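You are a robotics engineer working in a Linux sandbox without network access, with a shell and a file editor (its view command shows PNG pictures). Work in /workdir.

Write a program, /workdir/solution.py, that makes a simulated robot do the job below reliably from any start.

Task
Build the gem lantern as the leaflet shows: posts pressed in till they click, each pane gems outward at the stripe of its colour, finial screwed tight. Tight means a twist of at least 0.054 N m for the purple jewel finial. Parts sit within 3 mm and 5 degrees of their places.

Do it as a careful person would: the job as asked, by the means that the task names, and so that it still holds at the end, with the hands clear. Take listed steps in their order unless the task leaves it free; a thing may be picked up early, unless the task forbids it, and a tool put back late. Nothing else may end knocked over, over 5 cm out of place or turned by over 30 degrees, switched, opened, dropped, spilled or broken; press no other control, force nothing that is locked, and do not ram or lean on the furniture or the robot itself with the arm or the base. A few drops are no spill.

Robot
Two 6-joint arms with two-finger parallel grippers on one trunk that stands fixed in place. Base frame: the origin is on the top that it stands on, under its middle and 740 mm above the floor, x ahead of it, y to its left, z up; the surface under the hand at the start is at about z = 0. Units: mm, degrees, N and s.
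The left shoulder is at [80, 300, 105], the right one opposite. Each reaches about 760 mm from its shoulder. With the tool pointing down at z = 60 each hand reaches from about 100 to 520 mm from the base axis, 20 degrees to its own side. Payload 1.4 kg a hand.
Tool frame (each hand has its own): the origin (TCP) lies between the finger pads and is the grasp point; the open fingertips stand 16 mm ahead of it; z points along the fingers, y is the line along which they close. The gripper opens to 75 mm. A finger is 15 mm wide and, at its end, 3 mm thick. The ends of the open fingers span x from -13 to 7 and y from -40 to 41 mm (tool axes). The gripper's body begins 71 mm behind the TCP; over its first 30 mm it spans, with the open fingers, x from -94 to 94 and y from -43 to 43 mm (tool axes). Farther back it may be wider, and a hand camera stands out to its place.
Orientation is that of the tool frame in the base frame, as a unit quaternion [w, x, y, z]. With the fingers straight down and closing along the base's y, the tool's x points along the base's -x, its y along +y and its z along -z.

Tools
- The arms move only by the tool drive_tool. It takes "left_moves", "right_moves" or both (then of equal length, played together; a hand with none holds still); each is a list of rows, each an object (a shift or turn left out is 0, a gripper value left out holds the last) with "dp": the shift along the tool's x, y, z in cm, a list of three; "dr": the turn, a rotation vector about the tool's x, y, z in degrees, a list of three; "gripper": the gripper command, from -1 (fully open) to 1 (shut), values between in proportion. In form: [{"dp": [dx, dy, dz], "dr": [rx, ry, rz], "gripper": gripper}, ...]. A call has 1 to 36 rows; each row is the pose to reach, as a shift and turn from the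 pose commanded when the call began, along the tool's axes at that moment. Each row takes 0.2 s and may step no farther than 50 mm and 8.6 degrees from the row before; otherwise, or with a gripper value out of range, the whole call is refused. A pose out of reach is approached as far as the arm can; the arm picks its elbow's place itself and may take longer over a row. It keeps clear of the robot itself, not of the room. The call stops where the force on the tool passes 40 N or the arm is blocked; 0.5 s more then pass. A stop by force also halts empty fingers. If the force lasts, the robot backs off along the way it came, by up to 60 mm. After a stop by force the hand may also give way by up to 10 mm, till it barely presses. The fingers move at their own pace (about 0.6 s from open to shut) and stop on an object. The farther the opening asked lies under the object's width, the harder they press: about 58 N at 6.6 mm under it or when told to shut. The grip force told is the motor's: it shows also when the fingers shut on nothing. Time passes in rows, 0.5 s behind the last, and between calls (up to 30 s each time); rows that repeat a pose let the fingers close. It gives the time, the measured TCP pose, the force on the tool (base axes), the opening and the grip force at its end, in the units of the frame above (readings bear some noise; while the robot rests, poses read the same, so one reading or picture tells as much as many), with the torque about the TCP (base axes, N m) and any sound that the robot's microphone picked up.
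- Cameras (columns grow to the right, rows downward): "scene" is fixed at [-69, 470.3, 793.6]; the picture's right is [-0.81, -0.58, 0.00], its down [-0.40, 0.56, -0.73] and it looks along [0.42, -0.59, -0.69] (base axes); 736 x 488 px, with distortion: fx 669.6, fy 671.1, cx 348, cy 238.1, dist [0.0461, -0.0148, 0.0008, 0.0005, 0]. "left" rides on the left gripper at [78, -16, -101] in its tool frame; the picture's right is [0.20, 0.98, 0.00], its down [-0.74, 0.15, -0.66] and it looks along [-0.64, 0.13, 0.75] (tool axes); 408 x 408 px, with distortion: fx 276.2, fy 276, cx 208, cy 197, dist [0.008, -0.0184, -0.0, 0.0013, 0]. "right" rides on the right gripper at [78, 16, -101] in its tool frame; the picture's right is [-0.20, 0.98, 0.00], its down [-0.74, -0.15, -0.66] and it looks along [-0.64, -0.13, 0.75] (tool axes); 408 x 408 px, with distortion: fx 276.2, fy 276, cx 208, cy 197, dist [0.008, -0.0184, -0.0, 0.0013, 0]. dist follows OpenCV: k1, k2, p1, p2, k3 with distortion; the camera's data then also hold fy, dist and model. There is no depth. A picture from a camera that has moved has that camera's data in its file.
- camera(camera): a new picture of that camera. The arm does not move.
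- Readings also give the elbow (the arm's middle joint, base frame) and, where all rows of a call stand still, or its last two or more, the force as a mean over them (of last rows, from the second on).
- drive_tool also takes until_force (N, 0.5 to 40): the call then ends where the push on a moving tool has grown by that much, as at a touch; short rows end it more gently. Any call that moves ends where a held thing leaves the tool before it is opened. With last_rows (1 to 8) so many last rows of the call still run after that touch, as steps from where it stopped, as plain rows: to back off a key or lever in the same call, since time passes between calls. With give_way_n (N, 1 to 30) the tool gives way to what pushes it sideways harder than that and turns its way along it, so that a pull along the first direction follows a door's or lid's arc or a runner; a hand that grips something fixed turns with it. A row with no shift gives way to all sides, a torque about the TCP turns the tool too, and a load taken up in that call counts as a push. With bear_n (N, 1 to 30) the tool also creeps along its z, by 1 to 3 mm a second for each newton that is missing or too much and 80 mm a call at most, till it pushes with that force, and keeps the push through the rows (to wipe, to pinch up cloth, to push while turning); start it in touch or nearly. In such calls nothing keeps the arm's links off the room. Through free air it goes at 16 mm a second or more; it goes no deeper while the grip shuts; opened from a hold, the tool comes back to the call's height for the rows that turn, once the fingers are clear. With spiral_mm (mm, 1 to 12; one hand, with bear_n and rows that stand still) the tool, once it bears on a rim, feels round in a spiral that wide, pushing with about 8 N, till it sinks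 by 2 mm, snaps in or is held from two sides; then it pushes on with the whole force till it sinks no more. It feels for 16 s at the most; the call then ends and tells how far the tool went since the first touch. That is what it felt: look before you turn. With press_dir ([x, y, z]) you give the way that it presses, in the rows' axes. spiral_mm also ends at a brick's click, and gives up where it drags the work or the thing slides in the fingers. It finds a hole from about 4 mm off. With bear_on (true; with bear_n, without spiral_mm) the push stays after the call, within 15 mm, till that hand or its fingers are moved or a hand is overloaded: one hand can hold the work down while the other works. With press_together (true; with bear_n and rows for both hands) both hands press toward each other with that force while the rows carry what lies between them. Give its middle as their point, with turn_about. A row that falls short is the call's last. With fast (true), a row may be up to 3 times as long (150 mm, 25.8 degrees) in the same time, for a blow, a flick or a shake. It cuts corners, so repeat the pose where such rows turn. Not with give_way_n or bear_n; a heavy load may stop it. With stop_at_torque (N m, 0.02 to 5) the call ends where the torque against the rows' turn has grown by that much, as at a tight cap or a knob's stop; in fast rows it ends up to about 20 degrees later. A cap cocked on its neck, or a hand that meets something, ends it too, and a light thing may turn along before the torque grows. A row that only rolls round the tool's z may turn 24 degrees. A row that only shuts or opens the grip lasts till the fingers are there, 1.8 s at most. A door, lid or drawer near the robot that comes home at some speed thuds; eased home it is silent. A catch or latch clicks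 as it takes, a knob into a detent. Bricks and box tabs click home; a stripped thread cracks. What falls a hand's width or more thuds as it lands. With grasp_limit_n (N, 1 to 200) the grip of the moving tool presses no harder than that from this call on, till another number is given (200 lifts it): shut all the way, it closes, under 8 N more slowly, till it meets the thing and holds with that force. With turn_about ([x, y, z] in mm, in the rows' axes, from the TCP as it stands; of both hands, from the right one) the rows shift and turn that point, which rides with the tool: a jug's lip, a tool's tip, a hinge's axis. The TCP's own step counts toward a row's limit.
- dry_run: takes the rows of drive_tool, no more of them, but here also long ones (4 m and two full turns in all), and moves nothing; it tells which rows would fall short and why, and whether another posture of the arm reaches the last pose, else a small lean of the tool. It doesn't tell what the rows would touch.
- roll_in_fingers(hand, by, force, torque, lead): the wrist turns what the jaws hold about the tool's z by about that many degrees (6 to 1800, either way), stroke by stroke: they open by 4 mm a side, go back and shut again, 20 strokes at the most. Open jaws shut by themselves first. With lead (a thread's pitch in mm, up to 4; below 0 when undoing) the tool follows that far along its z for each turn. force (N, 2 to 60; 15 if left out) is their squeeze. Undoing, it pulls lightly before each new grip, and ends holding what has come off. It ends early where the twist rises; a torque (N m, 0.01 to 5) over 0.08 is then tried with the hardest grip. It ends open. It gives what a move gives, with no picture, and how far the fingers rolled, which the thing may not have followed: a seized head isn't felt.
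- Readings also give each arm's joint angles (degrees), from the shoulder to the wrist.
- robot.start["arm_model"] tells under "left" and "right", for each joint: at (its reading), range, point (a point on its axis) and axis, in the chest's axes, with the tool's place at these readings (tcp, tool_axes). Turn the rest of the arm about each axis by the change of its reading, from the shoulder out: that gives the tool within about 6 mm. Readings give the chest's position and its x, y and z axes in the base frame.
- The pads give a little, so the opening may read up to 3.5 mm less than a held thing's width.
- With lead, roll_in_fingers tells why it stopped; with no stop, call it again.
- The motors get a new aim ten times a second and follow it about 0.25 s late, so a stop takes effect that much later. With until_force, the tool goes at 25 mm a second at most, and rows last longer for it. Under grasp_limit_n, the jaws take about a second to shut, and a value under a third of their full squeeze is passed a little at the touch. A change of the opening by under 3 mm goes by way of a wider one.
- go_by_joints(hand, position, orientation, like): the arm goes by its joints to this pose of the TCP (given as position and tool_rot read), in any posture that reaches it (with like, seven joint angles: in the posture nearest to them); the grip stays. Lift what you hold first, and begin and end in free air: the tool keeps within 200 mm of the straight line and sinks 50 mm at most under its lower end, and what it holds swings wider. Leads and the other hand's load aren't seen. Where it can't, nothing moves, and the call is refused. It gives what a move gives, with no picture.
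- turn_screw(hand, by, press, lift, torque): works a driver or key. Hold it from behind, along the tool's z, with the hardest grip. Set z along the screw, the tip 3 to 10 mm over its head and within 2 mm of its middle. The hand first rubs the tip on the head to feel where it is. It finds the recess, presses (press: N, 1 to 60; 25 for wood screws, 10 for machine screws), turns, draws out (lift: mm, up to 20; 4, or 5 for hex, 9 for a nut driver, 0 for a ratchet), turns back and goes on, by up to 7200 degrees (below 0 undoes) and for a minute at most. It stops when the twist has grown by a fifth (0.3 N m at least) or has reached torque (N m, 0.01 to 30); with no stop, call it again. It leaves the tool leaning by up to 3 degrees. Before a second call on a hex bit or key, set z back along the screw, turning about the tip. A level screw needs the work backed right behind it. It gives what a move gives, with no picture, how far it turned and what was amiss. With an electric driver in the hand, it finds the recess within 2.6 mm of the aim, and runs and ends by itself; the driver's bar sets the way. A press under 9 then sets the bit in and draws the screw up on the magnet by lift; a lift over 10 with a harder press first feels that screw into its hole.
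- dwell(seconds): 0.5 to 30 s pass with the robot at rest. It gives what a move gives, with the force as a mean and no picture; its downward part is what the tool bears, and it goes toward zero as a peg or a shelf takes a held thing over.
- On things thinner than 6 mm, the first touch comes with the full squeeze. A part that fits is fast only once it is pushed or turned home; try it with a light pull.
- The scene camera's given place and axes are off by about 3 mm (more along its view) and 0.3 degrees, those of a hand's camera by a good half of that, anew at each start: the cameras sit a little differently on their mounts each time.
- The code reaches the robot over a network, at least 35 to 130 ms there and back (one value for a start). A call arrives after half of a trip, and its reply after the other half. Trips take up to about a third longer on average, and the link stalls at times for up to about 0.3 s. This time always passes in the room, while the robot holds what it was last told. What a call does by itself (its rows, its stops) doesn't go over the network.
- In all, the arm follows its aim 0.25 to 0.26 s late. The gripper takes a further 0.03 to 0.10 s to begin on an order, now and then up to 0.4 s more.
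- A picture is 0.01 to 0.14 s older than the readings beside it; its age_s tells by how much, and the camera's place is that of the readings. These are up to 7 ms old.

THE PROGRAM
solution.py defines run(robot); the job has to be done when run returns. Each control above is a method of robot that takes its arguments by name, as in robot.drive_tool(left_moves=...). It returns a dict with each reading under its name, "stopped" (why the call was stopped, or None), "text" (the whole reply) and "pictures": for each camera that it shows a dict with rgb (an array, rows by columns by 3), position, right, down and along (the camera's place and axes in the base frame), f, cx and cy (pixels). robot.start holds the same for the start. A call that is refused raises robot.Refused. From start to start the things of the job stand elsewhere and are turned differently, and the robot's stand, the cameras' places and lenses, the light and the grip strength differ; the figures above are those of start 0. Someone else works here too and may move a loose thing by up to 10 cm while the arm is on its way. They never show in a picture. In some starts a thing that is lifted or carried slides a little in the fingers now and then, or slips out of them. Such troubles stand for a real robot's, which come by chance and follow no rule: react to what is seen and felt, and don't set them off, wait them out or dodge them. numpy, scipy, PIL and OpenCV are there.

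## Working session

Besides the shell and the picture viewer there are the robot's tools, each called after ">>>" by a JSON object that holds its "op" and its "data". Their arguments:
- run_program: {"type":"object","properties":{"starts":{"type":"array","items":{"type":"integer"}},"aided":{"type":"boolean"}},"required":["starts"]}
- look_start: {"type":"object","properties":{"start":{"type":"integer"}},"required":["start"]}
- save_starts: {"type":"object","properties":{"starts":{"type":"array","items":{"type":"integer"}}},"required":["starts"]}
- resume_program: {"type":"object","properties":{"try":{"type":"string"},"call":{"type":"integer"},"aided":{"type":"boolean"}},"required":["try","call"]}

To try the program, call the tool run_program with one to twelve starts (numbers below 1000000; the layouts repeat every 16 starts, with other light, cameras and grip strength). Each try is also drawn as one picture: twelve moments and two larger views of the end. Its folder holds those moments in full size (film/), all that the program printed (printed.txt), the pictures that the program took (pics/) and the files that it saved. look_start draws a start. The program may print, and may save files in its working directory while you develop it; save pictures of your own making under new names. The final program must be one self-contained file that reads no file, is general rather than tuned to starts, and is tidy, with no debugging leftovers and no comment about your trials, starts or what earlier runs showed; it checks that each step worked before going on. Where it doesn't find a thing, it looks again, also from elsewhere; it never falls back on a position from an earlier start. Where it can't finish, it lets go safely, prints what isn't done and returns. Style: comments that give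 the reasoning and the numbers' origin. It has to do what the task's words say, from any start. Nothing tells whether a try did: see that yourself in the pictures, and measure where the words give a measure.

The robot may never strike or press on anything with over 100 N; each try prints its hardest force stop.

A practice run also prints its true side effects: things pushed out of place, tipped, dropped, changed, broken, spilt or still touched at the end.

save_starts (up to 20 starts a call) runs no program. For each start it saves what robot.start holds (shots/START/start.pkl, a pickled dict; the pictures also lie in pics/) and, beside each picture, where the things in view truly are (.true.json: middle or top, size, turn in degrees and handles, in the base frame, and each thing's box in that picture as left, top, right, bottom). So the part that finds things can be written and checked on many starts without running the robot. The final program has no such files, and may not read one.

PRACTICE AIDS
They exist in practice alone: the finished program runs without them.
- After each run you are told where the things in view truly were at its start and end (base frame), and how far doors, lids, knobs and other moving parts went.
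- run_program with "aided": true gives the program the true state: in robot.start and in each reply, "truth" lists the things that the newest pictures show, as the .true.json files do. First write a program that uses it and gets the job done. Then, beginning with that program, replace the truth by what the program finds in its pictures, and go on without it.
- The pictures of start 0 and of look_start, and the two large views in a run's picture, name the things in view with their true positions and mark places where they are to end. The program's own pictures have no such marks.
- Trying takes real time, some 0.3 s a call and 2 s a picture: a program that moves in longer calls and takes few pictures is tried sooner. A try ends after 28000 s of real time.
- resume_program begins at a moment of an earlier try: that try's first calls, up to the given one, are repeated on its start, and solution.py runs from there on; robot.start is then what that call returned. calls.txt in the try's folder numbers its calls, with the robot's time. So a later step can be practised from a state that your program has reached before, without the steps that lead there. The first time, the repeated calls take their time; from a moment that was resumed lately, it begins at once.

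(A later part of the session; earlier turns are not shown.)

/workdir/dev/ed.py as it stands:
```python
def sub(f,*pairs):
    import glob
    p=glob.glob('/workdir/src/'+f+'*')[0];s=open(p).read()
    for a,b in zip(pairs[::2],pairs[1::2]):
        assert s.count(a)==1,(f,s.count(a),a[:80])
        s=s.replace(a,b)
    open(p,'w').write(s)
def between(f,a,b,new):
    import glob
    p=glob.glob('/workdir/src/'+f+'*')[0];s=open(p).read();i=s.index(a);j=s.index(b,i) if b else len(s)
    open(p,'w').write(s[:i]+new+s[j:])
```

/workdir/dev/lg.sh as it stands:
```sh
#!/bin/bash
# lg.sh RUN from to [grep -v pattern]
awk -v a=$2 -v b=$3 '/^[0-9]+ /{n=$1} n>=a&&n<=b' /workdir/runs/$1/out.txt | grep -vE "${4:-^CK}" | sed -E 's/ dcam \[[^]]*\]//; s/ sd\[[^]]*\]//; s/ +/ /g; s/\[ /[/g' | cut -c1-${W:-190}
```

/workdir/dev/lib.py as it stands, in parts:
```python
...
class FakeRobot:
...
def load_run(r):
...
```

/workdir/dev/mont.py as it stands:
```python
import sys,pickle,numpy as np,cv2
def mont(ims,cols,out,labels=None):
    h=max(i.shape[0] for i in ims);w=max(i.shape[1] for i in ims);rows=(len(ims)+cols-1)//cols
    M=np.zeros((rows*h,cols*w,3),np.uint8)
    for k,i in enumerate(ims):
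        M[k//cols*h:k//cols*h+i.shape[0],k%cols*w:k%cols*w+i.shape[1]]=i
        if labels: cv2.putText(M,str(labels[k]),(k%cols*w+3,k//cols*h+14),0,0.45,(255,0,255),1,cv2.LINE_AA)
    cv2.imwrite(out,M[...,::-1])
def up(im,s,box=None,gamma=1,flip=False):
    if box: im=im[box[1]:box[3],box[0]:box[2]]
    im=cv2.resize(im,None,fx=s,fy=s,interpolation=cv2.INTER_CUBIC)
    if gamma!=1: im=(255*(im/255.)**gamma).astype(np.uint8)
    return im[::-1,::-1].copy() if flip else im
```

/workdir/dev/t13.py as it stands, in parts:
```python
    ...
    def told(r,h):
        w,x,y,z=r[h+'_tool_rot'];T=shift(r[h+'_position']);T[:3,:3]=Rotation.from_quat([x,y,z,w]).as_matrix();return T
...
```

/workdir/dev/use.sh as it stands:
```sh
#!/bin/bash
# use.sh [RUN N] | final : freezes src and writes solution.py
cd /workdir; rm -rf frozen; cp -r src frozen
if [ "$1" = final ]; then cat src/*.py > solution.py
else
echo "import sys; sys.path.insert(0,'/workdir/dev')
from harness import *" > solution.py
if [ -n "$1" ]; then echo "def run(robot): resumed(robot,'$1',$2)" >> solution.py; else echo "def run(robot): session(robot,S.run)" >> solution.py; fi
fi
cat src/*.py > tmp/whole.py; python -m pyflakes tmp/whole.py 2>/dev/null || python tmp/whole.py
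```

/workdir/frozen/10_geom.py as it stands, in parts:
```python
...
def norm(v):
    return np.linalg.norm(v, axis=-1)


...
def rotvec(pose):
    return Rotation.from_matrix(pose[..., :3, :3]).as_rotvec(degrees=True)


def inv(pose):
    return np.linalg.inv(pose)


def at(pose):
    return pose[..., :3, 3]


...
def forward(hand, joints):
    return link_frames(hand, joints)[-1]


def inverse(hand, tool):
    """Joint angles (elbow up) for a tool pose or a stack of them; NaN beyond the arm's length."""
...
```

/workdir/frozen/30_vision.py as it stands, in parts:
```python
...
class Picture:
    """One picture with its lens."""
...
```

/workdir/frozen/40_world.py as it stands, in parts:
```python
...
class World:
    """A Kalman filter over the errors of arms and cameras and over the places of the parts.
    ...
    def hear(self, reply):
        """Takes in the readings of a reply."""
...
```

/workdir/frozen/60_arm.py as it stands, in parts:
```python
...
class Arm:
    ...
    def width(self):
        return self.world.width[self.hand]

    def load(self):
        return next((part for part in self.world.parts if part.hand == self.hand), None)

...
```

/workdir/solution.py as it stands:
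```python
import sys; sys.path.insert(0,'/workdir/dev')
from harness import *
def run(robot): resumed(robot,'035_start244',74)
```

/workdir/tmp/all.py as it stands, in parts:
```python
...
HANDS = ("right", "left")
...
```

```bash
cd /workdir/dev && W=140 ./lg.sh 038_start244 86 108 "^CK|board 0|board 1|  plinth" | awk '/own \[/{if(o++)next} !/own \[/{o=0} 1' | sed -E 's/ tz .*//' | head -60; ./use.sh 037_start131 70
```

```text
86 L hover>travel>follow 10 t196 [302.4 79.2 89.6] F [0.8 -1.2 -0.5]
 TRUE battery candle [-1. 0. 78.] -94.0 0
87 PIC left hover>watch>look
 candle 0.64 [-0.1 0.1 51.8] r[-0.1 0.1 14.9] own [-0.8 -0. -0.4 -0.4 -0.3 0.1]
88 PIC scene hover>look
89 L enter>approach>line 6 t198 [304.1 80.2 78.4] F [0.2 -0.6 -0.1]
 TRUE battery candle [0. 1. 67.] -94.0 0
90 PIC left enter>approach>watch>look
 candle 0.73 [1. 0.8 40. ] r[-0.1 0.1 15. ] own [-1. 0. -0.3 -0.4 -0.3 0.1]
91 L enter>approach>align>settle>line 3 t200 [305.5 79.9 74.1] F [-0.3 0.1 0.4]
 TRUE battery candle [2. 0. 63.] -94.0 0
92 L enter>approach>align>settle>line 3 t201 [305.1 79. 73.2] F [-0.7 1.1 -0.4]
93 L enter>approach>align>settle>line 3 t202 [305.5 79.5 73.7] F [-0.1 -0.4 -0.7]
94 L enter>lower>line 6 t204 [305.3 79.9 71.9] F [-0.9 -1.4 9.4]
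 strain at 4.5: 7.7 slack 0.0 [0.8 0.3 9. ]
95 PIC left enter>watch>look
 candle 0.59 [2.2 0.3 34.4] r[-0.2 -0.1 14.8] own [-1.2 0.1 -0.3 -0.4 -0.6 0.2]
96 L enter>approach>line 5 t206 [304.6 79.6 76.4] F [0.3 -0.1 -1. ]
 TRUE battery candle [1. 1. 65.] -94.0 0
97 PIC left enter>approach>watch>look
 candle 0.68 [1.8 1.1 38.2] r[-0.1 -0.4 14.8] own [-1. 0. -0.4 -0.4 -0.5 0.1]
98 L enter>approach>align>settle>line 3 t207 [301.9 79.4 76. ] F [-0.1 0.2 -0.2]
 TRUE battery candle [-1. 1. 65.] -93.0 0
99 L enter>approach>align>settle>line 3 t208 [302.2 78.6 74.6] F [-0.1 0.3 0.1]
 TRUE battery candle [0. 0. 63.] -93.0 0
100 L enter>approach>align>settle>line 3 t210 [302.6 79.4 72. ] F [0.6 -0.8 0.1]
 TRUE battery candle [0. 1. 60.] -93.0 0
101 L enter>approach>align>settle>line 3 t211 [302.8 78.3 73.6] F [-0.5 0.7 -1.1]
 TRUE battery candle [0. 0. 62.] -93.0 0
102 L enter>lower>line 6 t212 [303. 79.5 68.9] F [-0.2 0.2 -0.3]
 TRUE battery candle [0. 1. 57.] -94.0 0
 strain at 4.5: 1.4 slack 0.0 [-1.9 0.8 6. ]
103 L enter>lower>line 4 t214 [302.9 78.8 65.4] F [0.6 -0.1 0.5]
 TRUE battery candle [0. 0. 54.] -94.0 0
 strain at 1.0: 1.6 slack 0.0 [-2.2 0.2 2.4]
104 L land>lower>line 4 t215 [304.8 79.5 65.8] F [-0.7 0.6 -0.5]
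 strain at 2.0: 0.6 slack 0.0 [-0.3 0.3 2.8]
105 L land>lower>line 4 t217 [304.7 79.5 65.1] F [-0.4 0.3 0.3]
 strain at 0.0: 2.2 slack 0.0 [-0.4 0.4 2.1]
106 L land>lower>line 4 t218 [304.9 79.9 64.4] F [-0.3 -1. 6.1]
 strain at -2.0: 5.4 slack 0.0 [-0.1 0.6 1.4]
107 L release>grip 3 t219 [304.4 80.9 63.7] F [-0.1 -0.3 1.8]
108 L release>line 11 t222 [305.8 79.9 115.4] F [-0.4 0.1 -0.7]
```

>>> {"op": "resume_program", "data": {"try": "037_start131", "call": 70, "aided": true}}

```text
start 131: the program ran to its end; ended at 1132 s after 528 calls; force stops 0; side effects: none; picture: runs/039_start131/film.png
truly, at the start (base frame, mm): battery candle middle [198.0, -141.0, 33.0], turned -179.0 degrees; blue gem pane middle [403.0, 205.0, 58.0], turned -90.0 degrees; yellow gem pane middle [403.0, 85.0, 58.0], turned -90.0 degrees; green gem pane middle [403.0, -295.0, 58.0], turned -90.0 degrees; red gem pane middle [403.0, -415.0, 58.0], turned -90.0 degrees; black lantern roof middle [194.0, -317.0, 38.0], turned -13.0 degrees; grooved corner post middle [260.0, 210.0, 70.0], turned -90.0 degrees; grooved corner post middle [260.0, 160.0, 70.0], turned -90.0 degrees; grooved corner post middle [260.0, 110.0, 70.0], turned -90.0 degrees; grooved corner post middle [260.0, 60.0, 70.0], turned -90.0 degrees; purple jewel finial middle [259.0, -582.0, 13.0], turned 2.0 degrees; white washing basket middle [415.0, 440.0, 30.0], turned -90.0 degrees; pink t-shirt middle [314.0, 435.0, 36.0], its own corners (two of the hem, then the upper outer ends) [[307.0, 499.0, 5.0], [294.0, 467.0, 6.0], [333.0, 357.0, 5.0], [282.0, 513.0, 6.0]], the middle of its top edge [346.0, 494.0, 37.0], 20% lying open; yellow t-shirt middle [558.0, 435.0, 36.0], its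 own corners (two of the hem, then the upper outer ends) [[551.0, 499.0, 5.0], [538.0, 467.0, 6.0], [577.0, 357.0, 5.0], [526.0, 513.0, 6.0]], the middle of its top edge [590.0, 494.0, 37.0], 20% lying open; black lantern plinth middle [310.0, -105.0, 21.0], turned -90.0 degrees; lantern project board middle [345.0, -105.0, 16.0], turned -90.0 degrees
truly, at the end (base frame, mm): battery candle middle [310.0, -106.0, 54.0], turned -46.0 degrees; blue gem pane middle [356.0, -106.0, 82.0], turned 90.0 degrees; yellow gem pane middle [311.0, -60.0, 82.0], turned 180.0 degrees; red gem pane middle [265.0, -105.0, 82.0], turned -91.0 degrees; black lantern roof middle [310.0, -105.0, 156.0], turned -91.0 degrees; grooved corner post middle [265.0, -60.0, 77.0], turned 179.0 degrees; grooved corner post middle [355.0, -60.0, 77.0], turned -91.0 degrees; grooved corner post middle [265.0, -150.0, 77.0], turned 180.0 degrees; grooved corner post middle [355.0, -150.0, 77.0], turned 0.0 degrees; purple jewel finial middle [310.0, -105.0, 195.0], turned 0.0 degrees; pink t-shirt middle [314.0, 435.0, 36.0], its own corners (two of the hem, then the upper outer ends) [[307.0, 499.0, 5.0], [294.0, 467.0, 6.0], [333.0, 357.0, 5.0], [282.0, 513.0, 6.0]], the middle of its top edge [346.0, 494.0, 37.0], 20% lying open; white washing basket middle [415.0, 440.0, 30.0], turned -90.0 degrees; black lantern plinth middle [310.0, -105.0, 21.0], turned -90.0 degrees
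596 The finial bears a twist of 0.15 N m
598 Done: the lantern is built
calls 598 real 1093 cpu 69
```

```bash
cd /workdir/dev && grep -E "  plinth|PIC" ../runs/038_start244/out.txt | sed -n 1,26p | cut -c1-170; python t62.py '03[89]*'; grep -n -A8 "^PLINTH" ../src/20_shapes.py
```

```text
75 PIC scene check_loose_parts>check_plinth>look
       plinth 0.96 [ 0.2  0.1 33. ] r[ 0.  0. -0.] sd[0.1 0.1 0.  0.  0.  0. ] dcam [-0.2 -0.   0.1] 
78 PIC left pick>sight>look
       plinth 0.80 [ 0.2  0.1 33. ] r[0. 0. 0.] sd[0.1 0.1 0.  0.  0.  0. ] dcam [0.3 0.2 0.2] 
       plinth 0.79 [ 0.1 -0.4 33. ] r[0. 0. 0.] sd[1.  1.  0.  0.  0.  0.2] dcam [ 0.1 -0.1  0.3] 
81 PIC left pick>sight>look
       plinth 0.77 [ 0.2  0.1 33. ] r[0. 0. 0.] sd[0.1 0.1 0.  0.  0.  0. ] dcam [-0.4  0.9  0.1] 
       plinth 0.78 [ 0.7 -0.3 33. ] r[ 0.   0.  -0.2] sd[1.8 2.  0.  0.  0.  0.5] dcam [-0.2  0.4  0.2] 
87 PIC left hover>watch>look
       plinth 0.99 [ 0.2  0.  33. ] r[ 0.  0. -0.] sd[0.1 0.1 0.  0.  0.  0. ] dcam [-0.4 -0.4 -0.5] 
88 PIC scene hover>look
       plinth 0.95 [ 0.2  0.1 33. ] r[ 0.  0. -0.] sd[0.1 0.1 0.  0.  0.  0. ] dcam [-0.4  0.  -0.2] 
90 PIC left enter>approach>watch>look
       plinth 1.00 [ 0.2  0.1 33. ] r[ 0.  0. -0.] sd[0.1 0.1 0.  0.  0.  0. ] dcam [-0.7 -0.9 -0.2] 
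95 PIC left enter>watch>look
       plinth 0.98 [ 0.2  0.1 33. ] r[ 0.  0. -0.] sd[0.1 0.1 0.  0.  0.  0. ] dcam [-0.5 -0.5  0.9] 
97 PIC left enter>approach>watch>look
       plinth 0.99 [ 0.2  0.1 33. ] r[ 0.  0. -0.] sd[0.1 0.1 0.  0.  0.  0. ] dcam [ 0.  -0.  -0.4] 
109 PIC left release>sight>look
       plinth 1.00 [ 0.3  0.1 33. ] r[0. 0. 0.] sd[0.3 0.3 0.  0.  0.  0.1] dcam [-0.2 -0.2  0. ] 
110 PIC scene check_loose_parts>check_plinth>look
       plinth 0.90 [ 0.3  0.  33. ] r[0. 0. 0.] sd[0.3 0.3 0.  0.  0.  0.1] dcam [-0.3  0.  -0.2] 
       plinth 0.91 [ 0.3 -0.1 33. ] r[0.  0.  0.1] sd[0.6 0.9 0.  0.  0.  0.4] dcam [-0.3  0.  -0.1] 
112 PIC left pick>sight>look
       plinth 0.94 [ 0.3 -0.1 33. ] r[ 0.  0. -0.] sd[0.2 0.2 0.  0.  0.  0.1] dcam [ 0.6  0.2 -0. ] 
115 PIC left pick>sight>look
candle [(0.8, 1, 0.0), (1.7, 1, 1.0)]
post [(0, 4, 0.75), (0.5, 3, 0.67), (0.8, 1, 1.0)]
roof [(0, 1, 1.0), (0.5, 1, 1.0)]
125:PLINTH = plinth_shape()
126-POST = post_shape()
127-CANDLE = Shape([lathe(24, [(19, 0), (19, 36)], "white"),
128-                lathe(12, [(2, 37), (4, 42), (4, 46), (0.8, 57)], "brass")])
129-# The roof's underside is a tray whose chamfered rim leads it onto the posts from 3 mm off.
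130-TRAY_DEPTH, KNOB_TOP, STUD, THREAD, THREAD_PITCH = 8.0, 54.0, 8.0, 6.0, 1.0
131-ROOF = Shape([lathe(4, [(60, 0), (60, 11.1), (16, 34)], "black"),
132-              lathe(4, [(14, 34), (14, KNOB_TOP)], "black"),
133-              lathe(8, [(3, KNOB_TOP), (3, KNOB_TOP + STUD - 1), (2, KNOB_TOP + STUD)], "steel")])
```

```bash
cd /workdir && cat src/40_world.py
```

```text
# ---------------------------------------------------------------- what is where

class Part:
    """A loose piece. Its pose is kept relative to the board, a hand, or the part it stands on."""

    def __init__(self, name, kind, shape):
        self.name, self.kind, self.shape = name, kind, shape
        self.anchor = None
        self.hand = None
        self.base = None
        self.built = False
        self.fast = False  # its catch or thread has taken, so it must not be lifted again
        self.hint = None  # while it is lost: the spot at which to look first
        self.failed = []  # moves that got stuck


View = collections.namedtuple("View", "picture camera scene")


class World:
    """A Kalman filter over the errors of arms and cameras and over the places of the parts.

    The readings are some degrees off, mostly by constant joint offsets. Every picture that shows
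    the board refines these errors; parts are then measured in the same picture.
    """

    # Standard deviations: mm and degrees for poses, degrees for joints.
    PRIORS = {"foot": [25, 25, 8, 0.8, 0.8, 0.5], "offset": [0.5, 1, 1.5, 4, 2, 3],
              "sag": [0, 0.3, 0.5, 0.5, 0.6, 0], "play": [0.1, 0.04, 0.04, 0.08, 0.08, 0.08],
              "mount": [1.2, 1.2, 2.5, 0.25, 0.25, 0.25]}
    SCENE_PRIOR = [6, 6, 8, 0.5, 0.5, 0.5]

    def __init__(self, robot):
        self.robot = robot
        # The robot's base frame in the board's frame. Until the plinth is seen, the robot is taken
        # to stand as near to the side wall as its foot plates allow.
        self.stand = shift(-300, WALL_Y + 420, 0)
        self.plinth = Part("plinth", "plinth", PLINTH)
        self.candle = Part("candle", "candle", CANDLE)
        self.posts = [Part(f"post {k + 1}", "post", POST) for k in range(4)]
        self.panes = {c: Part(c + " pane", "pane", pane_shape(c)) for c in STRIPE_YAW}
        self.roof = Part("roof", "roof", ROOF)
        self.finial = Part("finial", "finial", FINIAL)
        self.leaflet = Part("leaflet", "leaflet", LEAFLET)
        self.parts = [self.plinth, self.candle, *self.posts, *self.panes.values(), self.roof,
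                      self.finial, self.leaflet]
        names = ["scene", *itertools.product(HANDS, self.PRIORS), *self.parts]
        self.slot = {name: np.arange(6 * k, 6 * k + 6) for k, name in enumerate(names)}
        self.state = np.zeros(6 * len(names))
        self.spread = np.zeros((len(self.state),) * 2)
        self.told, self.joints, self.width, self.mount = {}, {}, {}, {}
        self.reply = None
        self.plinth_gone = False
        self.fitness = 0.0  # of the last match: about 1 for a good one, 0 by chance
        self.hear(robot.start)
        self._reset("scene", self.SCENE_PRIOR)
        for hand in HANDS:
            self.mount[hand] = inv(self.told[hand]) @ Picture(hand, robot.start["pictures"][hand]).told
            for name, sigma in self.PRIORS.items():
                self._reset((hand, name), sigma)
            # However far the hand is turned from its reading, its tip is only millimetres off.
            rates = self._rates(lambda state, hand=hand: self.tool(hand, state),
                                self._arm_slots(hand), at(self.told[hand]))[:3]
            gain = self.spread @ rates.T
            self.spread -= gain @ np.linalg.solve(rates @ gain + 9.0**2 * np.eye(3), gain.T)

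    def hear(self, reply):
        """Takes in the readings of a reply."""
        self.reply = reply
        for hand in HANDS:
            w, x, y, z = reply[hand + "_tool_rot"]
            self.told[hand] = shift(reply[hand + "_position"])
            self.told[hand][:3, :3] = Rotation.from_quat([x, y, z, w]).as_matrix()
            self.joints[hand] = np.delete(np.array(reply[hand + "_joint angles"], float), 2)
            self._refine_joints(hand, self.told[hand])
            self.width[hand] = reply[hand + "_width"]
        return reply

    def _refine_joints(self, hand, told):
        # Joint readings are rounded to 0.1 degrees (0.7 mm at the hand); poses are finer.
        joints = inverse(hand, told)
        if np.abs(joints - self.joints[hand]).max() < 2:
            self.joints[hand] = joints

    def _reset(self, name, sigma):
        slot = self.slot[name]
        self.state[slot] = self.spread[slot, :] = self.spread[:, slot] = 0
        self.loosen(name, sigma)

    def belief(self):
        """A copy of the estimates, to return to after trying a guess."""
        return self.state.copy(), self.spread.copy(), self.stand, self.plinth.anchor

    def return_to(self, belief):
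        self.state, self.spread = belief[0].copy(), belief[1].copy()
        self.stand, self.plinth.anchor = belief[2:]

    def loosen(self, name, sigma):
        """Admits that something may have changed by about this much."""
        self.spread[self.slot[name], self.slot[name]] += np.square(sigma)

    def moved(self, hand, strained=False):
        """Joint play is new after each move; links also bend while the hand presses."""
        self._reset((hand, "play"), np.array(self.PRIORS["play"]) * (4 if strained else 1))
        self.loosen((hand, "offset"), [0.01] * 6)

    def _arm_slots(self, hand):
        return np.hstack([self.slot[hand, name] for name in self.PRIORS])

    def _joint_error(self, hand, joints, state):
        offset, sag, play = (state[self.slot[hand, name]] for name in ("offset", "sag", "play"))
        lean = np.zeros(np.shape(joints))
        lean[..., 1:4] = np.cumsum(joints[..., 1:4], -1)
        lean[..., 4] = joints[..., 4] - 90
        return offset + play + sag * np.sin(np.radians(lean))

    def _foot(self, hand, state):
        return self.stand @ pivot(ARM_FOOT * [1, SIDE[hand], 0], nudge(state[self.slot[hand, "foot"]]))

    def links(self, hand, joints=None, state=None):
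        """True link frames at these joint readings."""
        state = self.state if state is None else state
        joints = self.joints[hand] if joints is None else np.asarray(joints, float)
        foot = self._foot(hand, state)
        return [foot @ frame
                for frame in link_frames(hand, joints + self._joint_error(hand, joints, state))]

    def tool(self, hand, state=None):
        return self.links(hand, None, state)[-1]

    def joints_for(self, hand, tool):
        """The joint readings at which the tool truly stands at a pose (or a stack of them)."""
        true = inverse(hand, inv(self._foot(hand, self.state)) @ tool)
        first = true - self._joint_error(hand, true, self.state)
        return true - self._joint_error(hand, first, self.state)

    def camera(self, picture, state=None):
        state = self.state if state is None else state
        if picture.camera == "scene":
            return self.stand @ picture.told @ nudge(state[self.slot["scene"]])
        hand = picture.camera
        return self.tool(hand, state) @ self.mount[hand] @ nudge(state[self.slot[hand, "mount"]])

    def pose(self, part, state=None):
        """A part's pose in the board's frame; None stands for the board."""
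        if part is None:
            return np.eye(4)
        state = self.state if state is None else state
        own = nudge(state[self.slot[part]])
        if part.hand:
            return self.tool(part.hand, state) @ own @ part.anchor
        return self.pose(part.base, state) @ pivot(at(part.anchor), own) @ part.anchor

    def grasp(self, part):
        """The tool's pose in the frame of the part that it holds."""
        return inv(self.pose(part)) @ self.tool(part.hand)

    def put(self, part, pose, sigma, base=None):
        """Believes a part to rest at a pose; sigma is along and about the axes of its base."""
        part.anchor, part.hand, part.base = inv(self.pose(base)) @ pose, None, base
        self._reset(part, sigma)

    def attach(self, part, hand, grasp, sigma):
        """Believes a part to be held; sigma is along and about the tool's axes."""
        part.anchor, part.hand, part.base = inv(grasp), hand, None
        self._reset(part, sigma)

    def forget(self, part):
        """Gives up the belief about a part and about whatever stands on it."""
        part.anchor = part.hand = part.base = None
        for other in self.parts:
            if other.base is part:
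                self.forget(other)

    def known(self):
        return [part for part in self.parts if part.anchor is not None]

    def _rates(self, pose_at, slots, centre):
        """How a pose moves (mm at the centre, degrees) for each unit of the state."""
        rates = np.zeros((6, len(self.state)))
        back = inv(pose_at(self.state))
        for index in slots:
            if self.spread[index, index] > 0:
                state = self.state.copy()
                state[index] += 0.01
                change = pose_at(state) @ back
                rates[:3, index] = (carry(change, centre) - centre) / 0.01
                rates[3:, index] = np.degrees(change[[2, 0, 1], [1, 2, 0]]) / 0.01
        return rates

    def scene(self, camera):
        """Shapes and poses of the board, the known parts, and the robot as it may hide them."""
        scene = [(BOARD, np.eye(4))] + [(part.shape, self.pose(part)) for part in self.known()]
        scene.append((STAND, self.stand))
        for hand in HANDS:
            frames = self.links(hand)
            scene += [(FINGER_MASK[side], frames[-1] @ shift(0, side * self.width[hand] / 2, 0))
                      for side in (-1, 1)] + [(PALM_MASK, frames[-1])]
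            scene += list(zip(LINK_MASKS[:2] if hand == camera else LINK_MASKS, frames))
            if hand != camera:
                scene.append((WRIST_MASK, frames[-1]))
        return scene

    def measure(self, picture, part=None, least=0.55):
        """Matches a part (or the board) to a picture.

        Returns the share of its expected edges that were found, or None if too few are in view.
        The estimate changes only where that share is at least `least`.
        """
        body = 0 if part is None else 1 + self.known().index(part)
        slots = [self.slot["scene"] if picture.camera == "scene" else self._arm_slots(picture.camera)]
        link = part
        while link:
            slots += [self.slot[link]] + ([self._arm_slots(link.hand)] if link.hand else [])
            link = link.base
        prior = self.state.copy()
        for step in range(4):
            camera = self.camera(picture)
            edges = Edges(picture, camera, self.scene(picture.camera), body)
            if edges.count < 12:
                self.state, self.fitness = prior, 0.0
                return None

            def seen(state, camera=camera):
                return camera @ inv(self.camera(picture, state)) @ self.pose(part, state)

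            rates = self._rates(seen, np.unique(np.hstack(slots)), edges.centre)
            spread = rates @ self.spread @ rates.T
            mean = rates @ (prior - self.state)
            move = edges.best_move(mean, spread, wide=step == 0)
            information, pull = edges.evidence(move, 0.6)
            gain = self.spread @ rates.T @ np.linalg.inv(np.eye(6) + information @ spread)
            self.state = prior + gain @ (pull - information @ mean)
            if np.abs(edges.rate @ move).max() < 1.0:
                break
        share = edges.share(move)
        self.fitness = edges.merit(move, mean, spread) / edges.vote.sum()
        if share >= least:
            self.spread = self.spread - gain @ information @ rates @ self.spread
            self.spread = (self.spread + self.spread.T) / 2
        else:
            self.state = prior
        return share

    def track(self, picture, part):
        """Like measure, for a resting part that may have been nudged."""
        before = self.belief()
        share = self.measure(picture, part)
        if share is None or share > 0.92:
            return share
        unmoved, place = self.belief(), carry(self.pose(part), part.shape.middle)
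        self.return_to(before)
        self.loosen(part, [10, 10, 0, 0, 0, 5] if part is self.plinth else [6, 6, 1.5, 2, 2, 8])
        moved = self.measure(picture, part) or 0
        # A match farther off may be a neighbour that looks the same.
        if moved >= max(share + 0.1, 0.65) and norm(carry(self.pose(part), part.shape.middle) - place) < 22:
            return moved
        self.return_to(unmoved)
        return share

    def track_load(self, picture, part):
        """Like measure, for a held part that may have slid in the fingers.

        Its long edges fit anywhere along a slide, so each length is tried by itself. One picture
        hardly tells a slide from a sideways shift; downward and outward is by far the likelier.
        """
        way = unit((UP - self.tool(part.hand)[2, :3]) * [1, 0, 1])
        guesses = [(0, [0.2, 0.1, 0.2, 0.1, 0.3, 0.1], 0), (0, [4, 0.2, 6, 0.4, 5, 0.5], 0.25)]
        guesses += [(slide, [slide / 8, 0.1, 1.2, 0.1, 1.5, 0.1], 0.04 if slide > 0 else 0.12)
                    for slide in (-3, 3, 6, 9, 12)]
        before, outcomes = self.belief(), []
        for slide, sigma, handicap in guesses:
            self.return_to(before)
            self.state[self.slot[part][:3]] += slide * way
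            self.loosen(part, sigma)
            self.measure(picture, part)
            outcomes.append((self.fitness - handicap, self.belief()))
        self.return_to(max(outcomes, key=lambda outcome: outcome[0])[1])

    def snap(self, camera):
        """A new picture."""
        picture = Picture(camera, self.robot.camera(camera=camera)["pictures"][camera])
        if camera == "scene":
            self.loosen("scene", [0.2, 0.2, 0.2, 0.01, 0.01, 0.01])
        else:
            self._refine_joints(camera, picture.told @ inv(self.mount[camera]))
        return picture

    def look(self, camera):
        """A new picture, with the camera's place corrected by the plinth and the board in it."""
        picture = self.snap(camera)
        share = self.track(picture, self.plinth)
        if share is not None:
            self.plinth_gone = share < 0.45
        self.measure(picture)
        if self.roof.built:
            self.track(picture, self.roof)
        return picture

    def view(self, picture):
        """A picture with its camera's pose and what it should show, to be used later on."""
        return View(picture, self.camera(picture), self.scene(picture.camera))
```

```bash
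cd /workdir/dev && cat > t64.py <<'E'
from lib import *
R=load_run('038_start244');w=World(FakeRobot(R['start']))
pics={p['n']:p for p in R['pics']}
for n,name,kw,r in R['log']:
    if 86<=n<=104:
        if name=='camera':
            if kw['camera']=='left':
                P=Picture('left',pics[n]['data']).told@inv(w.mount['left']);print(n,'PIC',at(P),inverse('left',P))
            continue
        w.hear(r);print(n,at(w.told['left']),np.delete(r['left_joint angles'],2),inverse('left',w.told['left']))
E
python t64.py; grep -n -A22 "^def inverse" ../src/10_geom.py; grep -n "^JOINT_RANGE" -A2 ../src/10_geom.py
```

```text
86 [302.4  79.2  89.6] [ 49.    5.9 106.5  62.1  88.2 -98.1] [ 49.07   5.86 106.56  62.08  88.25 -98.05]
87 PIC [304.64  79.91  89.66] [ 48.72   6.12 106.27  62.18  88.31 -98.35]
89 [304.1  80.2  78.4] [ 48.7   6.4 108.6  59.5  88.2 -98.2] [ 48.71   6.39 108.54  59.57  88.23 -98.18]
90 PIC [306.27  81.11  78.02] [ 48.37   6.66 108.35  59.58  88.33 -98.4 ]
91 [305.5  79.9  74.1] [ 48.5   6.9 109.   58.6  88.2 -98.2] [ 48.56   6.85 109.03  58.63  88.22 -98.19]
92 [305.1  79.   73.2] [ 48.7   7.3 108.8  58.8  88.2 -98.2] [ 48.73   7.25 108.75  58.87  88.26 -98.27]
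93 [305.5  79.5  73.7] [ 48.6   7.2 108.7  59.   88.2 -98.3] [ 48.62   7.23 108.66  58.98  88.26 -98.27]
94 [305.3  79.9  71.9] [ 48.8   7.  109.5  58.1  88.6 -98.2] [ 48.82   7.05 109.37  58.26  88.69 -98.2 ]
95 PIC [307.34  80.28  71.67] [ 48.55   7.31 109.14  58.24  88.77 -98.41]
96 [304.6  79.6  76.4] [ 49.    6.8 108.6  59.4  88.7 -98.2] [ 48.98   6.87 108.53  59.38  88.74 -98.16]
97 PIC [306.52  80.43  76.39] [ 48.69   7.1  108.28  59.49  88.87 -98.41]
98 [301.9  79.4  76. ] [ 49.2   6.6 108.9  59.3  88.4 -97.6] [ 49.21   6.61 108.84  59.35  88.42 -97.55]
99 [302.2  78.6  74.6] [ 49.2   6.9 109.   59.   88.4 -97.6] [ 49.26   6.83 108.93  59.05  88.42 -97.65]
100 [302.6  79.4  72. ] [ 49.2   6.5 110.   57.9  88.6 -97.6] [ 49.23   6.6  109.86  57.99  88.64 -97.54]
101 [302.8  78.3  73.6] [ 49.3   6.6 109.5  58.2  88.6 -97.6] [ 49.36   6.58 109.54  58.18  88.71 -97.55]
102 [303.   79.5  68.9] [ 48.9   7.2 109.9  57.9  88.2 -98.1] [ 49.     7.18 109.83  57.96  88.33 -98.02]
103 [302.9  78.8  65.4] [ 49.    7.5 110.4  57.1  88.2 -98. ] [ 49.09   7.44 110.35  57.17  88.34 -98.03]
104 [304.8  79.5  65.8] [ 48.7   7.6 110.2  57.2  88.2 -98.2] [ 48.72   7.52 110.17  57.18  88.27 -98.18]
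112:def inverse(hand, tool):
113-    """Joint angles (elbow up) for a tool pose or a stack of them; NaN beyond the arm's length."""
114-    mirror = -SIDE[hand]
115-    wrist = at(tool) - tool[..., :3, :3] @ WRIST_TO_TCP - ARM_FOOT * [1, SIDE[hand], 1]
116-    heading = np.degrees(np.arctan2(wrist[..., 1], wrist[..., 0]))
117-    local = yawed(-heading) @ tool
118-    swing = np.degrees(np.arcsin(np.clip(-local[..., 1, 2], -1, 1)))
119-    roll = np.degrees(np.arctan2(local[..., 1, 0], local[..., 1, 1]))
120-    pitch = np.arctan2(local[..., 0, 2], local[..., 2, 2]) % (2 * np.pi)
121-    out = norm(wrist[..., :2]) - SHOULDER_OUT - WRIST_LINK * np.sin(pitch)
122-    rise = wrist[..., 2] - WRIST_LINK * np.cos(pitch)
123-    with np.errstate(invalid="ignore"):
124-        bend = np.arccos((out**2 + rise**2 - UPPER_ARM**2 - FOREARM**2) / (2 * UPPER_ARM * FOREARM))
125-    shoulder = np.degrees(np.arctan2(out, rise)
126-                          - np.arctan2(FOREARM * np.sin(bend), UPPER_ARM + FOREARM * np.cos(bend)))
127-    elbow = np.degrees(bend) + FOREARM_BEND
128-    return np.stack([mirror * heading, shoulder, elbow, np.degrees(pitch) - shoulder - elbow,
129-                     90 + mirror * swing, mirror * roll], -1)
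130-
131-
132-def joint_room(joints):
133-    """Degrees left to the nearest joint end; negative where the pose can't be reached.
134-
91:JOINT_RANGE = np.array([[-148, 173], [-88, 118], [28, 175], [-88, 88], [2, 178], [-118, 118]], float)
92-
93-
```

```bash
cd /workdir/dev && cat > t65.py <<'E'
from lib import *
for d in sorted(sum([glob.glob('/workdir/runs/'+g) for g in sys.argv[1:]],[])):
    R=load_run(d.split('/')[-1]);w=World(FakeRobot(R['start']))
    pics={p['n']:p for p in R['pics']};E={h:[] for h in HANDS}
    for n,name,kw,r in R['log']:
        if name=='camera':
            h=kw['camera'];keys=list(r)
            if h!='scene' and n in pics:
                D=inv(w.told[h])@Picture(h,pics[n]['data']).told@inv(w.mount[h]);E[h].append(np.r_[at(D),rotvec(D)])
            continue
        w.hear(r)
    print(d[-12:],*[(h[0],np.median(E[h],0).round(1).tolist(),np.std(E[h],0)[:3].round(1).tolist(),at(w.mount[h]).round(1).tolist()) for h in HANDS if E[h]])
print(keys,[k for k in pics[max(pics)]['data']])
E
python t65.py '035*' '037*' 025_start68 027_start100 029_start116; sed -n 1,40p ../src/30_vision.py
```

```text
/025_start68 ('r', [0.1, -0.5, 0.2, 0.0, 0.0, -0.0], [0.3, 0.4, 0.2], [77.3, 16.6, -100.5]) ('l', [0.7, 0.1, 0.2, 0.1, 0.1, -0.1], [1.1, 0.9, 0.3], [76.2, -16.0, -100.9])
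027_start100 ('r', [0.5, 0.1, 0.0, -0.0, 0.0, -0.0], [0.3, 0.3, 0.2], [77.1, 15.7, -100.5]) ('l', [0.1, 0.3, 0.2, -0.0, -0.1, -0.0], [0.5, 0.9, 0.3], [77.0, -17.2, -101.2])
029_start116 ('r', [-0.3, 0.0, -0.1, 0.0, 0.1, 0.0], [0.3, 0.2, 0.1], [78.3, 16.4, -100.4]) ('l', [-0.1, -0.5, -0.4, 0.1, 0.0, 0.0], [0.8, 0.8, 0.3], [78.2, -14.6, -101.0])
035_start126 ('r', [-0.1, -0.1, 0.3, -0.0, -0.1, 0.1], [0.3, 0.3, 0.2], [77.7, 16.3, -100.9]) ('l', [0.8, 0.6, 0.2, 0.1, -0.0, 0.0], [0.6, 0.6, 0.3], [76.6, -16.1, -101.1])
035_start203 ('r', [-0.1, 0.1, -0.4, -0.0, -0.0, -0.0], [0.4, 0.4, 0.2], [78.0, 16.2, -100.1]) ('l', [1.0, -1.2, -0.1, -0.0, 0.1, 0.0], [1.2, 0.6, 0.3], [77.7, -14.8, -101.0])
035_start234 ('r', [-0.0, -0.8, -0.0, 0.1, -0.1, 0.0], [0.4, 0.3, 0.2], [77.7, 16.8, -100.7]) ('l', [0.7, -0.1, 0.1, 0.2, 0.1, -0.0], [0.8, 0.9, 0.2], [77.1, -15.4, -101.0])
035_start237 ('r', [-0.2, 0.2, -0.4, -0.1, -0.1, -0.0], [0.3, 0.4, 0.2], [77.9, 16.4, -100.4]) ('l', [0.1, -1.4, -0.5, 0.0, -0.1, -0.1], [0.4, 0.7, 0.3], [78.2, -15.0, -100.9])
035_start244 ('r', [0.2, -0.4, 0.3, 0.1, 0.0, -0.0], [0.2, 0.4, 0.2], [77.3, 16.2, -100.7]) ('l', [0.2, 0.1, 0.4, 0.1, 0.1, -0.0], [0.8, 0.7, 0.3], [76.8, -16.2, -101.1])
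035_start245 ('r', [0.5, -0.6, 0.2, -0.0, 0.1, 0.0], [0.4, 0.4, 0.2], [77.3, 16.7, -100.3]) ('l', [0.4, 0.2, 0.3, 0.0, 0.0, 0.0], [0.8, 1.0, 0.3], [76.3, -16.3, -101.2])
035_start291 ('r', [0.0, -0.4, 0.2, 0.1, 0.0, -0.0], [0.4, 0.4, 0.2], [77.8, 16.5, -100.6]) ('l', [1.5, -0.6, -0.5, -0.0, 0.1, 0.0], [0.8, 0.4, 0.3], [77.2, -14.5, -100.7])
037_start128 ('r', [0.3, 0.3, -0.1, -0.1, 0.0, -0.0], [0.4, 0.3, 0.2], [77.4, 15.7, -100.4]) ('l', [-0.8, 0.3, 0.1, -0.0, -0.0, -0.0], [0.8, 0.8, 0.3], [78.5, -16.7, -101.2])
037_start129 ('r', [-0.2, -0.1, 0.0, 0.0, 0.0, 0.0], [0.3, 0.3, 0.2], [77.8, 15.8, -100.5]) ('l', [-0.6, 1.0, 0.3, 0.1, 0.0, -0.1], [0.9, 0.5, 0.3], [77.9, -17.5, -101.2])
037_start130 ('r', [-0.1, -0.3, -0.1, -0.0, -0.0, 0.0], [0.4, 0.4, 0.2], [78.0, 16.6, -100.4]) ('l', [0.3, -1.1, -0.2, 0.1, 0.0, -0.0], [1.2, 0.4, 0.4], [78.1, -15.0, -101.0])
037_start131 ('r', [0.1, 0.5, -0.2, 0.0, -0.1, -0.0], [0.5, 0.3, 0.2], [77.7, 15.5, -100.6]) ('l', [-0.8, -0.2, -0.1, -0.0, -0.1, -0.0], [0.6, 0.7, 0.2], [78.3, -16.5, -101.0])
037_start132 ('r', [0.0, -0.2, 0.2, 0.1, 0.1, -0.0], [0.2, 0.3, 0.2], [77.6, 16.4, -100.4]) ('l', [0.0, -0.2, -0.2, 0.0, -0.0, -0.0], [0.9, 0.6, 0.3], [76.9, -15.1, -100.9])
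037_start133 ('r', [-0.1, -0.1, -0.1, -0.1, -0.0, 0.0], [0.5, 0.4, 0.2], [77.9, 16.6, -100.3]) ('l', [0.4, -0.4, -0.2, 0.0, 0.0, -0.1], [0.9, 0.7, 0.4], [77.4, -14.4, -100.9])
037_start134 ('r', [0.2, 0.3, -0.2, 0.0, -0.1, 0.1], [0.4, 0.4, 0.2], [77.7, 15.7, -100.6]) ('l', [-0.2, -0.1, -0.5, -0.0, -0.0, -0.1], [0.7, 0.7, 0.4], [78.7, -16.6, -100.8])
037_start135 ('r', [0.5, -0.0, 0.3, -0.1, -0.1, 0.1], [0.3, 0.4, 0.2], [77.0, 16.3, -100.7]) ('l', [1.0, 1.3, 0.4, 0.1, -0.1, -0.0], [0.4, 1.0, 0.3], [76.2, -16.3, -101.3])
037_start136 ('r', [-0.0, -0.3, 0.1, 0.0, 0.0, -0.0], [0.3, 0.3, 0.2], [77.6, 16.6, -100.7]) ('l', [0.7, -0.0, 0.2, 0.0, 0.1, -0.1], [0.4, 0.7, 0.3], [76.8, -15.2, -101.1])
037_start137 ('r', [0.1, 0.0, -0.6, -0.0, 0.1, 0.0], [0.3, 0.3, 0.2], [78.1, 15.9, -99.9]) ('l', [-0.8, -0.6, -0.1, 0.1, 0.1, -0.0], [0.6, 1.0, 0.3], [79.0, -15.9, -100.9])
037_start138 ('r', [0.6, -0.2, 0.1, 0.0, 0.1, 0.1], [0.3, 0.4, 0.2], [77.2, 16.2, -100.4]) ('l', [0.2, 1.2, 0.2, 0.1, 0.1, -0.0], [0.9, 0.9, 0.2], [76.7, -17.2, -100.9])
037_start139 ('r', [0.2, -0.1, -0.0, 0.0, 0.0, 0.0], [0.3, 0.3, 0.2], [77.4, 16.0, -100.5]) ('l', [-0.8, 0.7, 0.2, 0.1, -0.0, -0.0], [0.8, 0.4, 0.4], [77.7, -17.0, -101.0])
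['stopped', 'text', 'taken', 'truth'] ['position', 'right', 'down', 'along', 'f', 'cx', 'cy', 'fy', 'dist', 'model', 'age_s', 'file']
# ---------------------------------------------------------------- pictures

class Picture:
    """One picture with its lens."""

    def __init__(self, camera, data):
        self.camera = camera
        self.rgb = np.asarray(data["rgb"])
        self.size = np.array(self.rgb.shape[1::-1])
        self.focal = np.array([data["f"], data.get("fy", data["f"])])
        self.centre = np.array([data["cx"], data["cy"]])
        self.lens = np.array(data.get("dist", np.zeros(5)), float)
        u, _, vt = np.linalg.svd(np.array([data["right"], data["down"], data["along"]]).T)
        self.told = shift(data["position"])
        self.told[:3, :3] = u @ vt
        self.smooth = cv2.GaussianBlur(self.rgb.astype(np.float32), (0, 0), 0.7)
        self.tone = log_colour(self.smooth)

    def pixel(self, points):
        """Where points given in the camera's frame appear."""
        xy = points[..., :2] / np.maximum(points[..., 2:], 1.0)
        x, y = xy[..., 0], xy[..., 1]
        k1, k2, p1, p2, k3 = self.lens
        r2 = np.minimum(x * x + y * y, 2.0)
        radial = 1 + r2 * (k1 + r2 * (k2 + r2 * k3))
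        xy2 = np.clip(2 * x * y, -2, 2)
        skew = np.stack([p1 * xy2 + p2 * (r2 + np.minimum(2 * x * x, 4)),
                         p2 * xy2 + p1 * (r2 + np.minimum(2 * y * y, 4))], -1)
        return self.centre + self.focal * (xy * radial[..., None] + skew)

    def rays(self, pixels):
        """Directions in the camera's frame, scaled to a depth of 1."""
        pixels = np.asarray(pixels, float).reshape(-1, 2)
        rays = np.c_[(pixels - self.centre) / self.focal, np.ones(len(pixels))]
        for _ in range(3):
            rays[:, :2] += (pixels - self.pixel(rays)) / self.focal
        return rays

    def holds(self, pixels, margin=3):
        return ((pixels >= margin) & (pixels <= self.size - 1 - margin)).all(-1)
```

```bash
cd /workdir/dev && cat > t66.py <<'E'
from lib import *
allres=[]
for d in sorted(sum([glob.glob('/workdir/runs/'+g) for g in sys.argv[1:]],[])):
    R=load_run(d.split('/')[-1]);w=World(FakeRobot(R['start']))
    pics={p['n']:p for p in R['pics']};E={h:[] for h in HANDS}
    for n,name,kw,r in R['log']:
        if name=='camera':
            h=kw['camera']
            if h!='scene' and n in pics: E[h].append((w.told[h].copy(),Picture(h,pics[n]['data']).told,pics[n]['who'],np.delete(w.reply[h+'_joint angles'],2)))
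            continue
        w.hear(r)
    o=[]
    for h in HANDS:
        if len(E[h])<10: continue
        A=np.vstack([np.c_[np.eye(3),T[:3,:3]] for T,*_ in E[h]]);y=np.hstack([at(C)-at(T) for T,C,*_ in E[h]])
        x=np.linalg.lstsq(A,y,rcond=None)[0];res=(y-A@x).reshape(-1,3)
        fk=np.array([at(T)-at(forward(h,q)) for T,_,_,q in E[h]])
        o.append('%s b%s M%s res%s max %.1f fk%s'%(h[0],x[:3].round(1),x[3:].round(1),res.std(0).round(1),norm(res).max(),fk.mean(0).round(1)))
        allres+=[(round(float(norm(r)),1),e[2]) for r,e in zip(res,E[h])]
    print(d[-8:],*o)
print(sorted(allres)[-12:])
E
python t66.py '037*' 035_start244
```

```text
start244 r b[ 0.4  0.3 -0.3] M[  77.8   16.1 -100.8] res[0.2 0.1 0.2] max 0.4 fk[-0.   0.   0.2] l b[ 1.2 -0.1 -0.1] M[  77.7  -16.1 -101.1] res[0.2 0.2 0.2] max 0.6 fk[-0.   0.   0.2]
start128 r b[ 0.1 -0.5 -0.4] M[  77.7   16.1 -101. ] res[0.2 0.2 0.2] max 0.6 fk[-0.1 -0.   0.2] l b[-0.8 -0.8  0.4] M[  77.7  -16.  -100.7] res[0.1 0.1 0.2] max 0.4 fk[-0.   0.   0.2]
start129 r b[ 0.3 -0.4 -0.5] M[  77.6   16.1 -101. ] res[0.2 0.2 0.2] max 0.6 fk[-0.  -0.   0.2]
start130 r b[-0.4  0.3 -0.6] M[  77.7   16.1 -101.1] res[0.2 0.2 0.2] max 0.5 fk[-0.  -0.   0.3]
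start131 r b[-0.  -0.4 -0.6] M[  77.7   16.1 -101.2] res[0.2 0.2 0.2] max 0.6 fk[-0.  -0.   0.2] l b[-0.9 -0.4  0.1] M[  77.7  -16.2 -101. ] res[0.2 0.2 0.1] max 0.5 fk[ 0.  -0.   0.2]
start132 r b[-0.   0.4 -0.8] M[  77.6   16.1 -101.1] res[0.1 0.1 0.2] max 0.4 fk[-0.  -0.   0.3] l b[0.8 1.  0.1] M[  77.7  -16.1 -101. ] res[0.2 0.2 0.2] max 0.5 fk[-0.1 -0.   0.2]
start133 r b[-0.4  0.4 -0.7] M[  77.7   16.2 -101. ] res[0.2 0.2 0.2] max 0.5 fk[-0.1 -0.   0.3] l b[0.1 1.5 0.1] M[  77.6  -16.1 -101. ] res[0.2 0.2 0.1] max 0.6 fk[-0.1  0.   0.3]
start134 r b[-0.1 -0.5 -0.6] M[  77.6   16.2 -101. ] res[0.2 0.1 0.1] max 0.4 fk[-0.1  0.   0.2] l b[-1.1 -0.8 -0. ] M[  77.6  -16.  -101.1] res[0.2 0.2 0.2] max 0.7 fk[0.  0.1 0.2]
start135 r b[ 0.4  0.5 -0.6] M[  77.7   16.1 -100.9] res[0.2 0.2 0.2] max 0.6 fk[-0.  -0.   0.2] l b[ 1.4 -0.   0.2] M[  77.7  -16.  -100.9] res[0.1 0.1 0.2] max 0.5 fk[-0.1  0.   0.3]
start136 r b[ 0.   0.4 -0.3] M[  77.7   16.1 -100.9] res[0.2 0.2 0.2] max 0.6 fk[-0.  -0.   0.3]
start137 r b[-0.4 -0.2 -0.6] M[  77.6   16.1 -101.1] res[0.2 0.2 0.2] max 0.5 fk[-0.  -0.   0.2]
start138 r b[ 0.5  0.  -0.6] M[  77.7   16.1 -101. ] res[0.2 0.1 0.2] max 0.7 fk[-0.  -0.1  0.3] l b[ 0.9 -1.1 -0.2] M[  77.6  -16.2 -101.3] res[0.1 0.1 0.1] max 0.4 fk[-0.   0.   0.2]
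start139 r b[ 0.3 -0.3 -0.4] M[  77.7   16.1 -101. ] res[0.2 0.1 0.2] max 0.6 fk[-0.1 -0.   0.2] l b[ 0.1 -1.1  0.1] M[  77.6  -16.1 -101.1] res[0.2 0.1 0.2] max 0.5 fk[-0.   0.   0.2]
[(0.6, 'pick>sight>look'), (0.6, 'release>sight>look'), (0.6, 'seat_finial>hover>watch>look'), (0.6, 'seat_pane>slide_pane>watch>look'), (0.6, 'seat_post>enter>approach>watch>look'), (0.6, 'seat_post>enter>approach>watch>look'), (0.6, 'seat_post>hover>watch>look'), (0.6, 'sight>look'), (0.6, 'sight>look'), (0.6, 'sight>look'), (0.7, 'check_loose_parts>find>examine>close_ups>look_at>look'), (0.7, 'get_bearings>calibrate>look_at>look')]
```

```bash
cd /workdir/dev && cat > e62.py <<'E'
from ed import *
sub('40','''            self.joints[hand] = np.delete(np.array(reply[hand + "_joint angles"], float), 2)
            self._refine_joints(hand, self.told[hand])
            self.width[hand] = reply[hand + "_width"]
        return reply

    def _refine_joints(self, hand, told):
        # Joint readings are rounded to 0.1 degrees (0.7 mm at the hand); poses are finer.
        joints = inverse(hand, told)
        if np.abs(joints - self.joints[hand]).max() < 2:
            self.joints[hand] = joints
''','''            # Joint readings are rounded to 0.1 degrees (0.7 mm at the hand); poses are finer.
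            rounded, fine = np.delete(reply[hand + "_joint angles"], 2), inverse(hand, self.told[hand])
            self.joints[hand] = fine if np.abs(fine - rounded).max() < 2 else rounded
            self.width[hand] = reply[hand + "_width"]
''','''        else:
            self._refine_joints(camera, picture.told @ inv(self.mount[camera]))
''','','"mount": [1.2, 1.2, 2.5,','"mount": [1.5, 1.5, 2.5,')
E
python e62.py; grep -n "hear(" ../src/*.py; python - <<'E'
import pickle
s=pickle.load(open('/workdir/shots/200/start.pkl','rb'));print(s['left_joint angles'])
E
./use.sh
```

```text
../src/40_world.py:55:        self.hear(robot.start)
../src/40_world.py:67:    def hear(self, reply):
../src/60_arm.py:84:            self.world.hear(reply)
[0.3, 24.6, 0.0, 77.0, 77.9, 89.8, 0.3]
```

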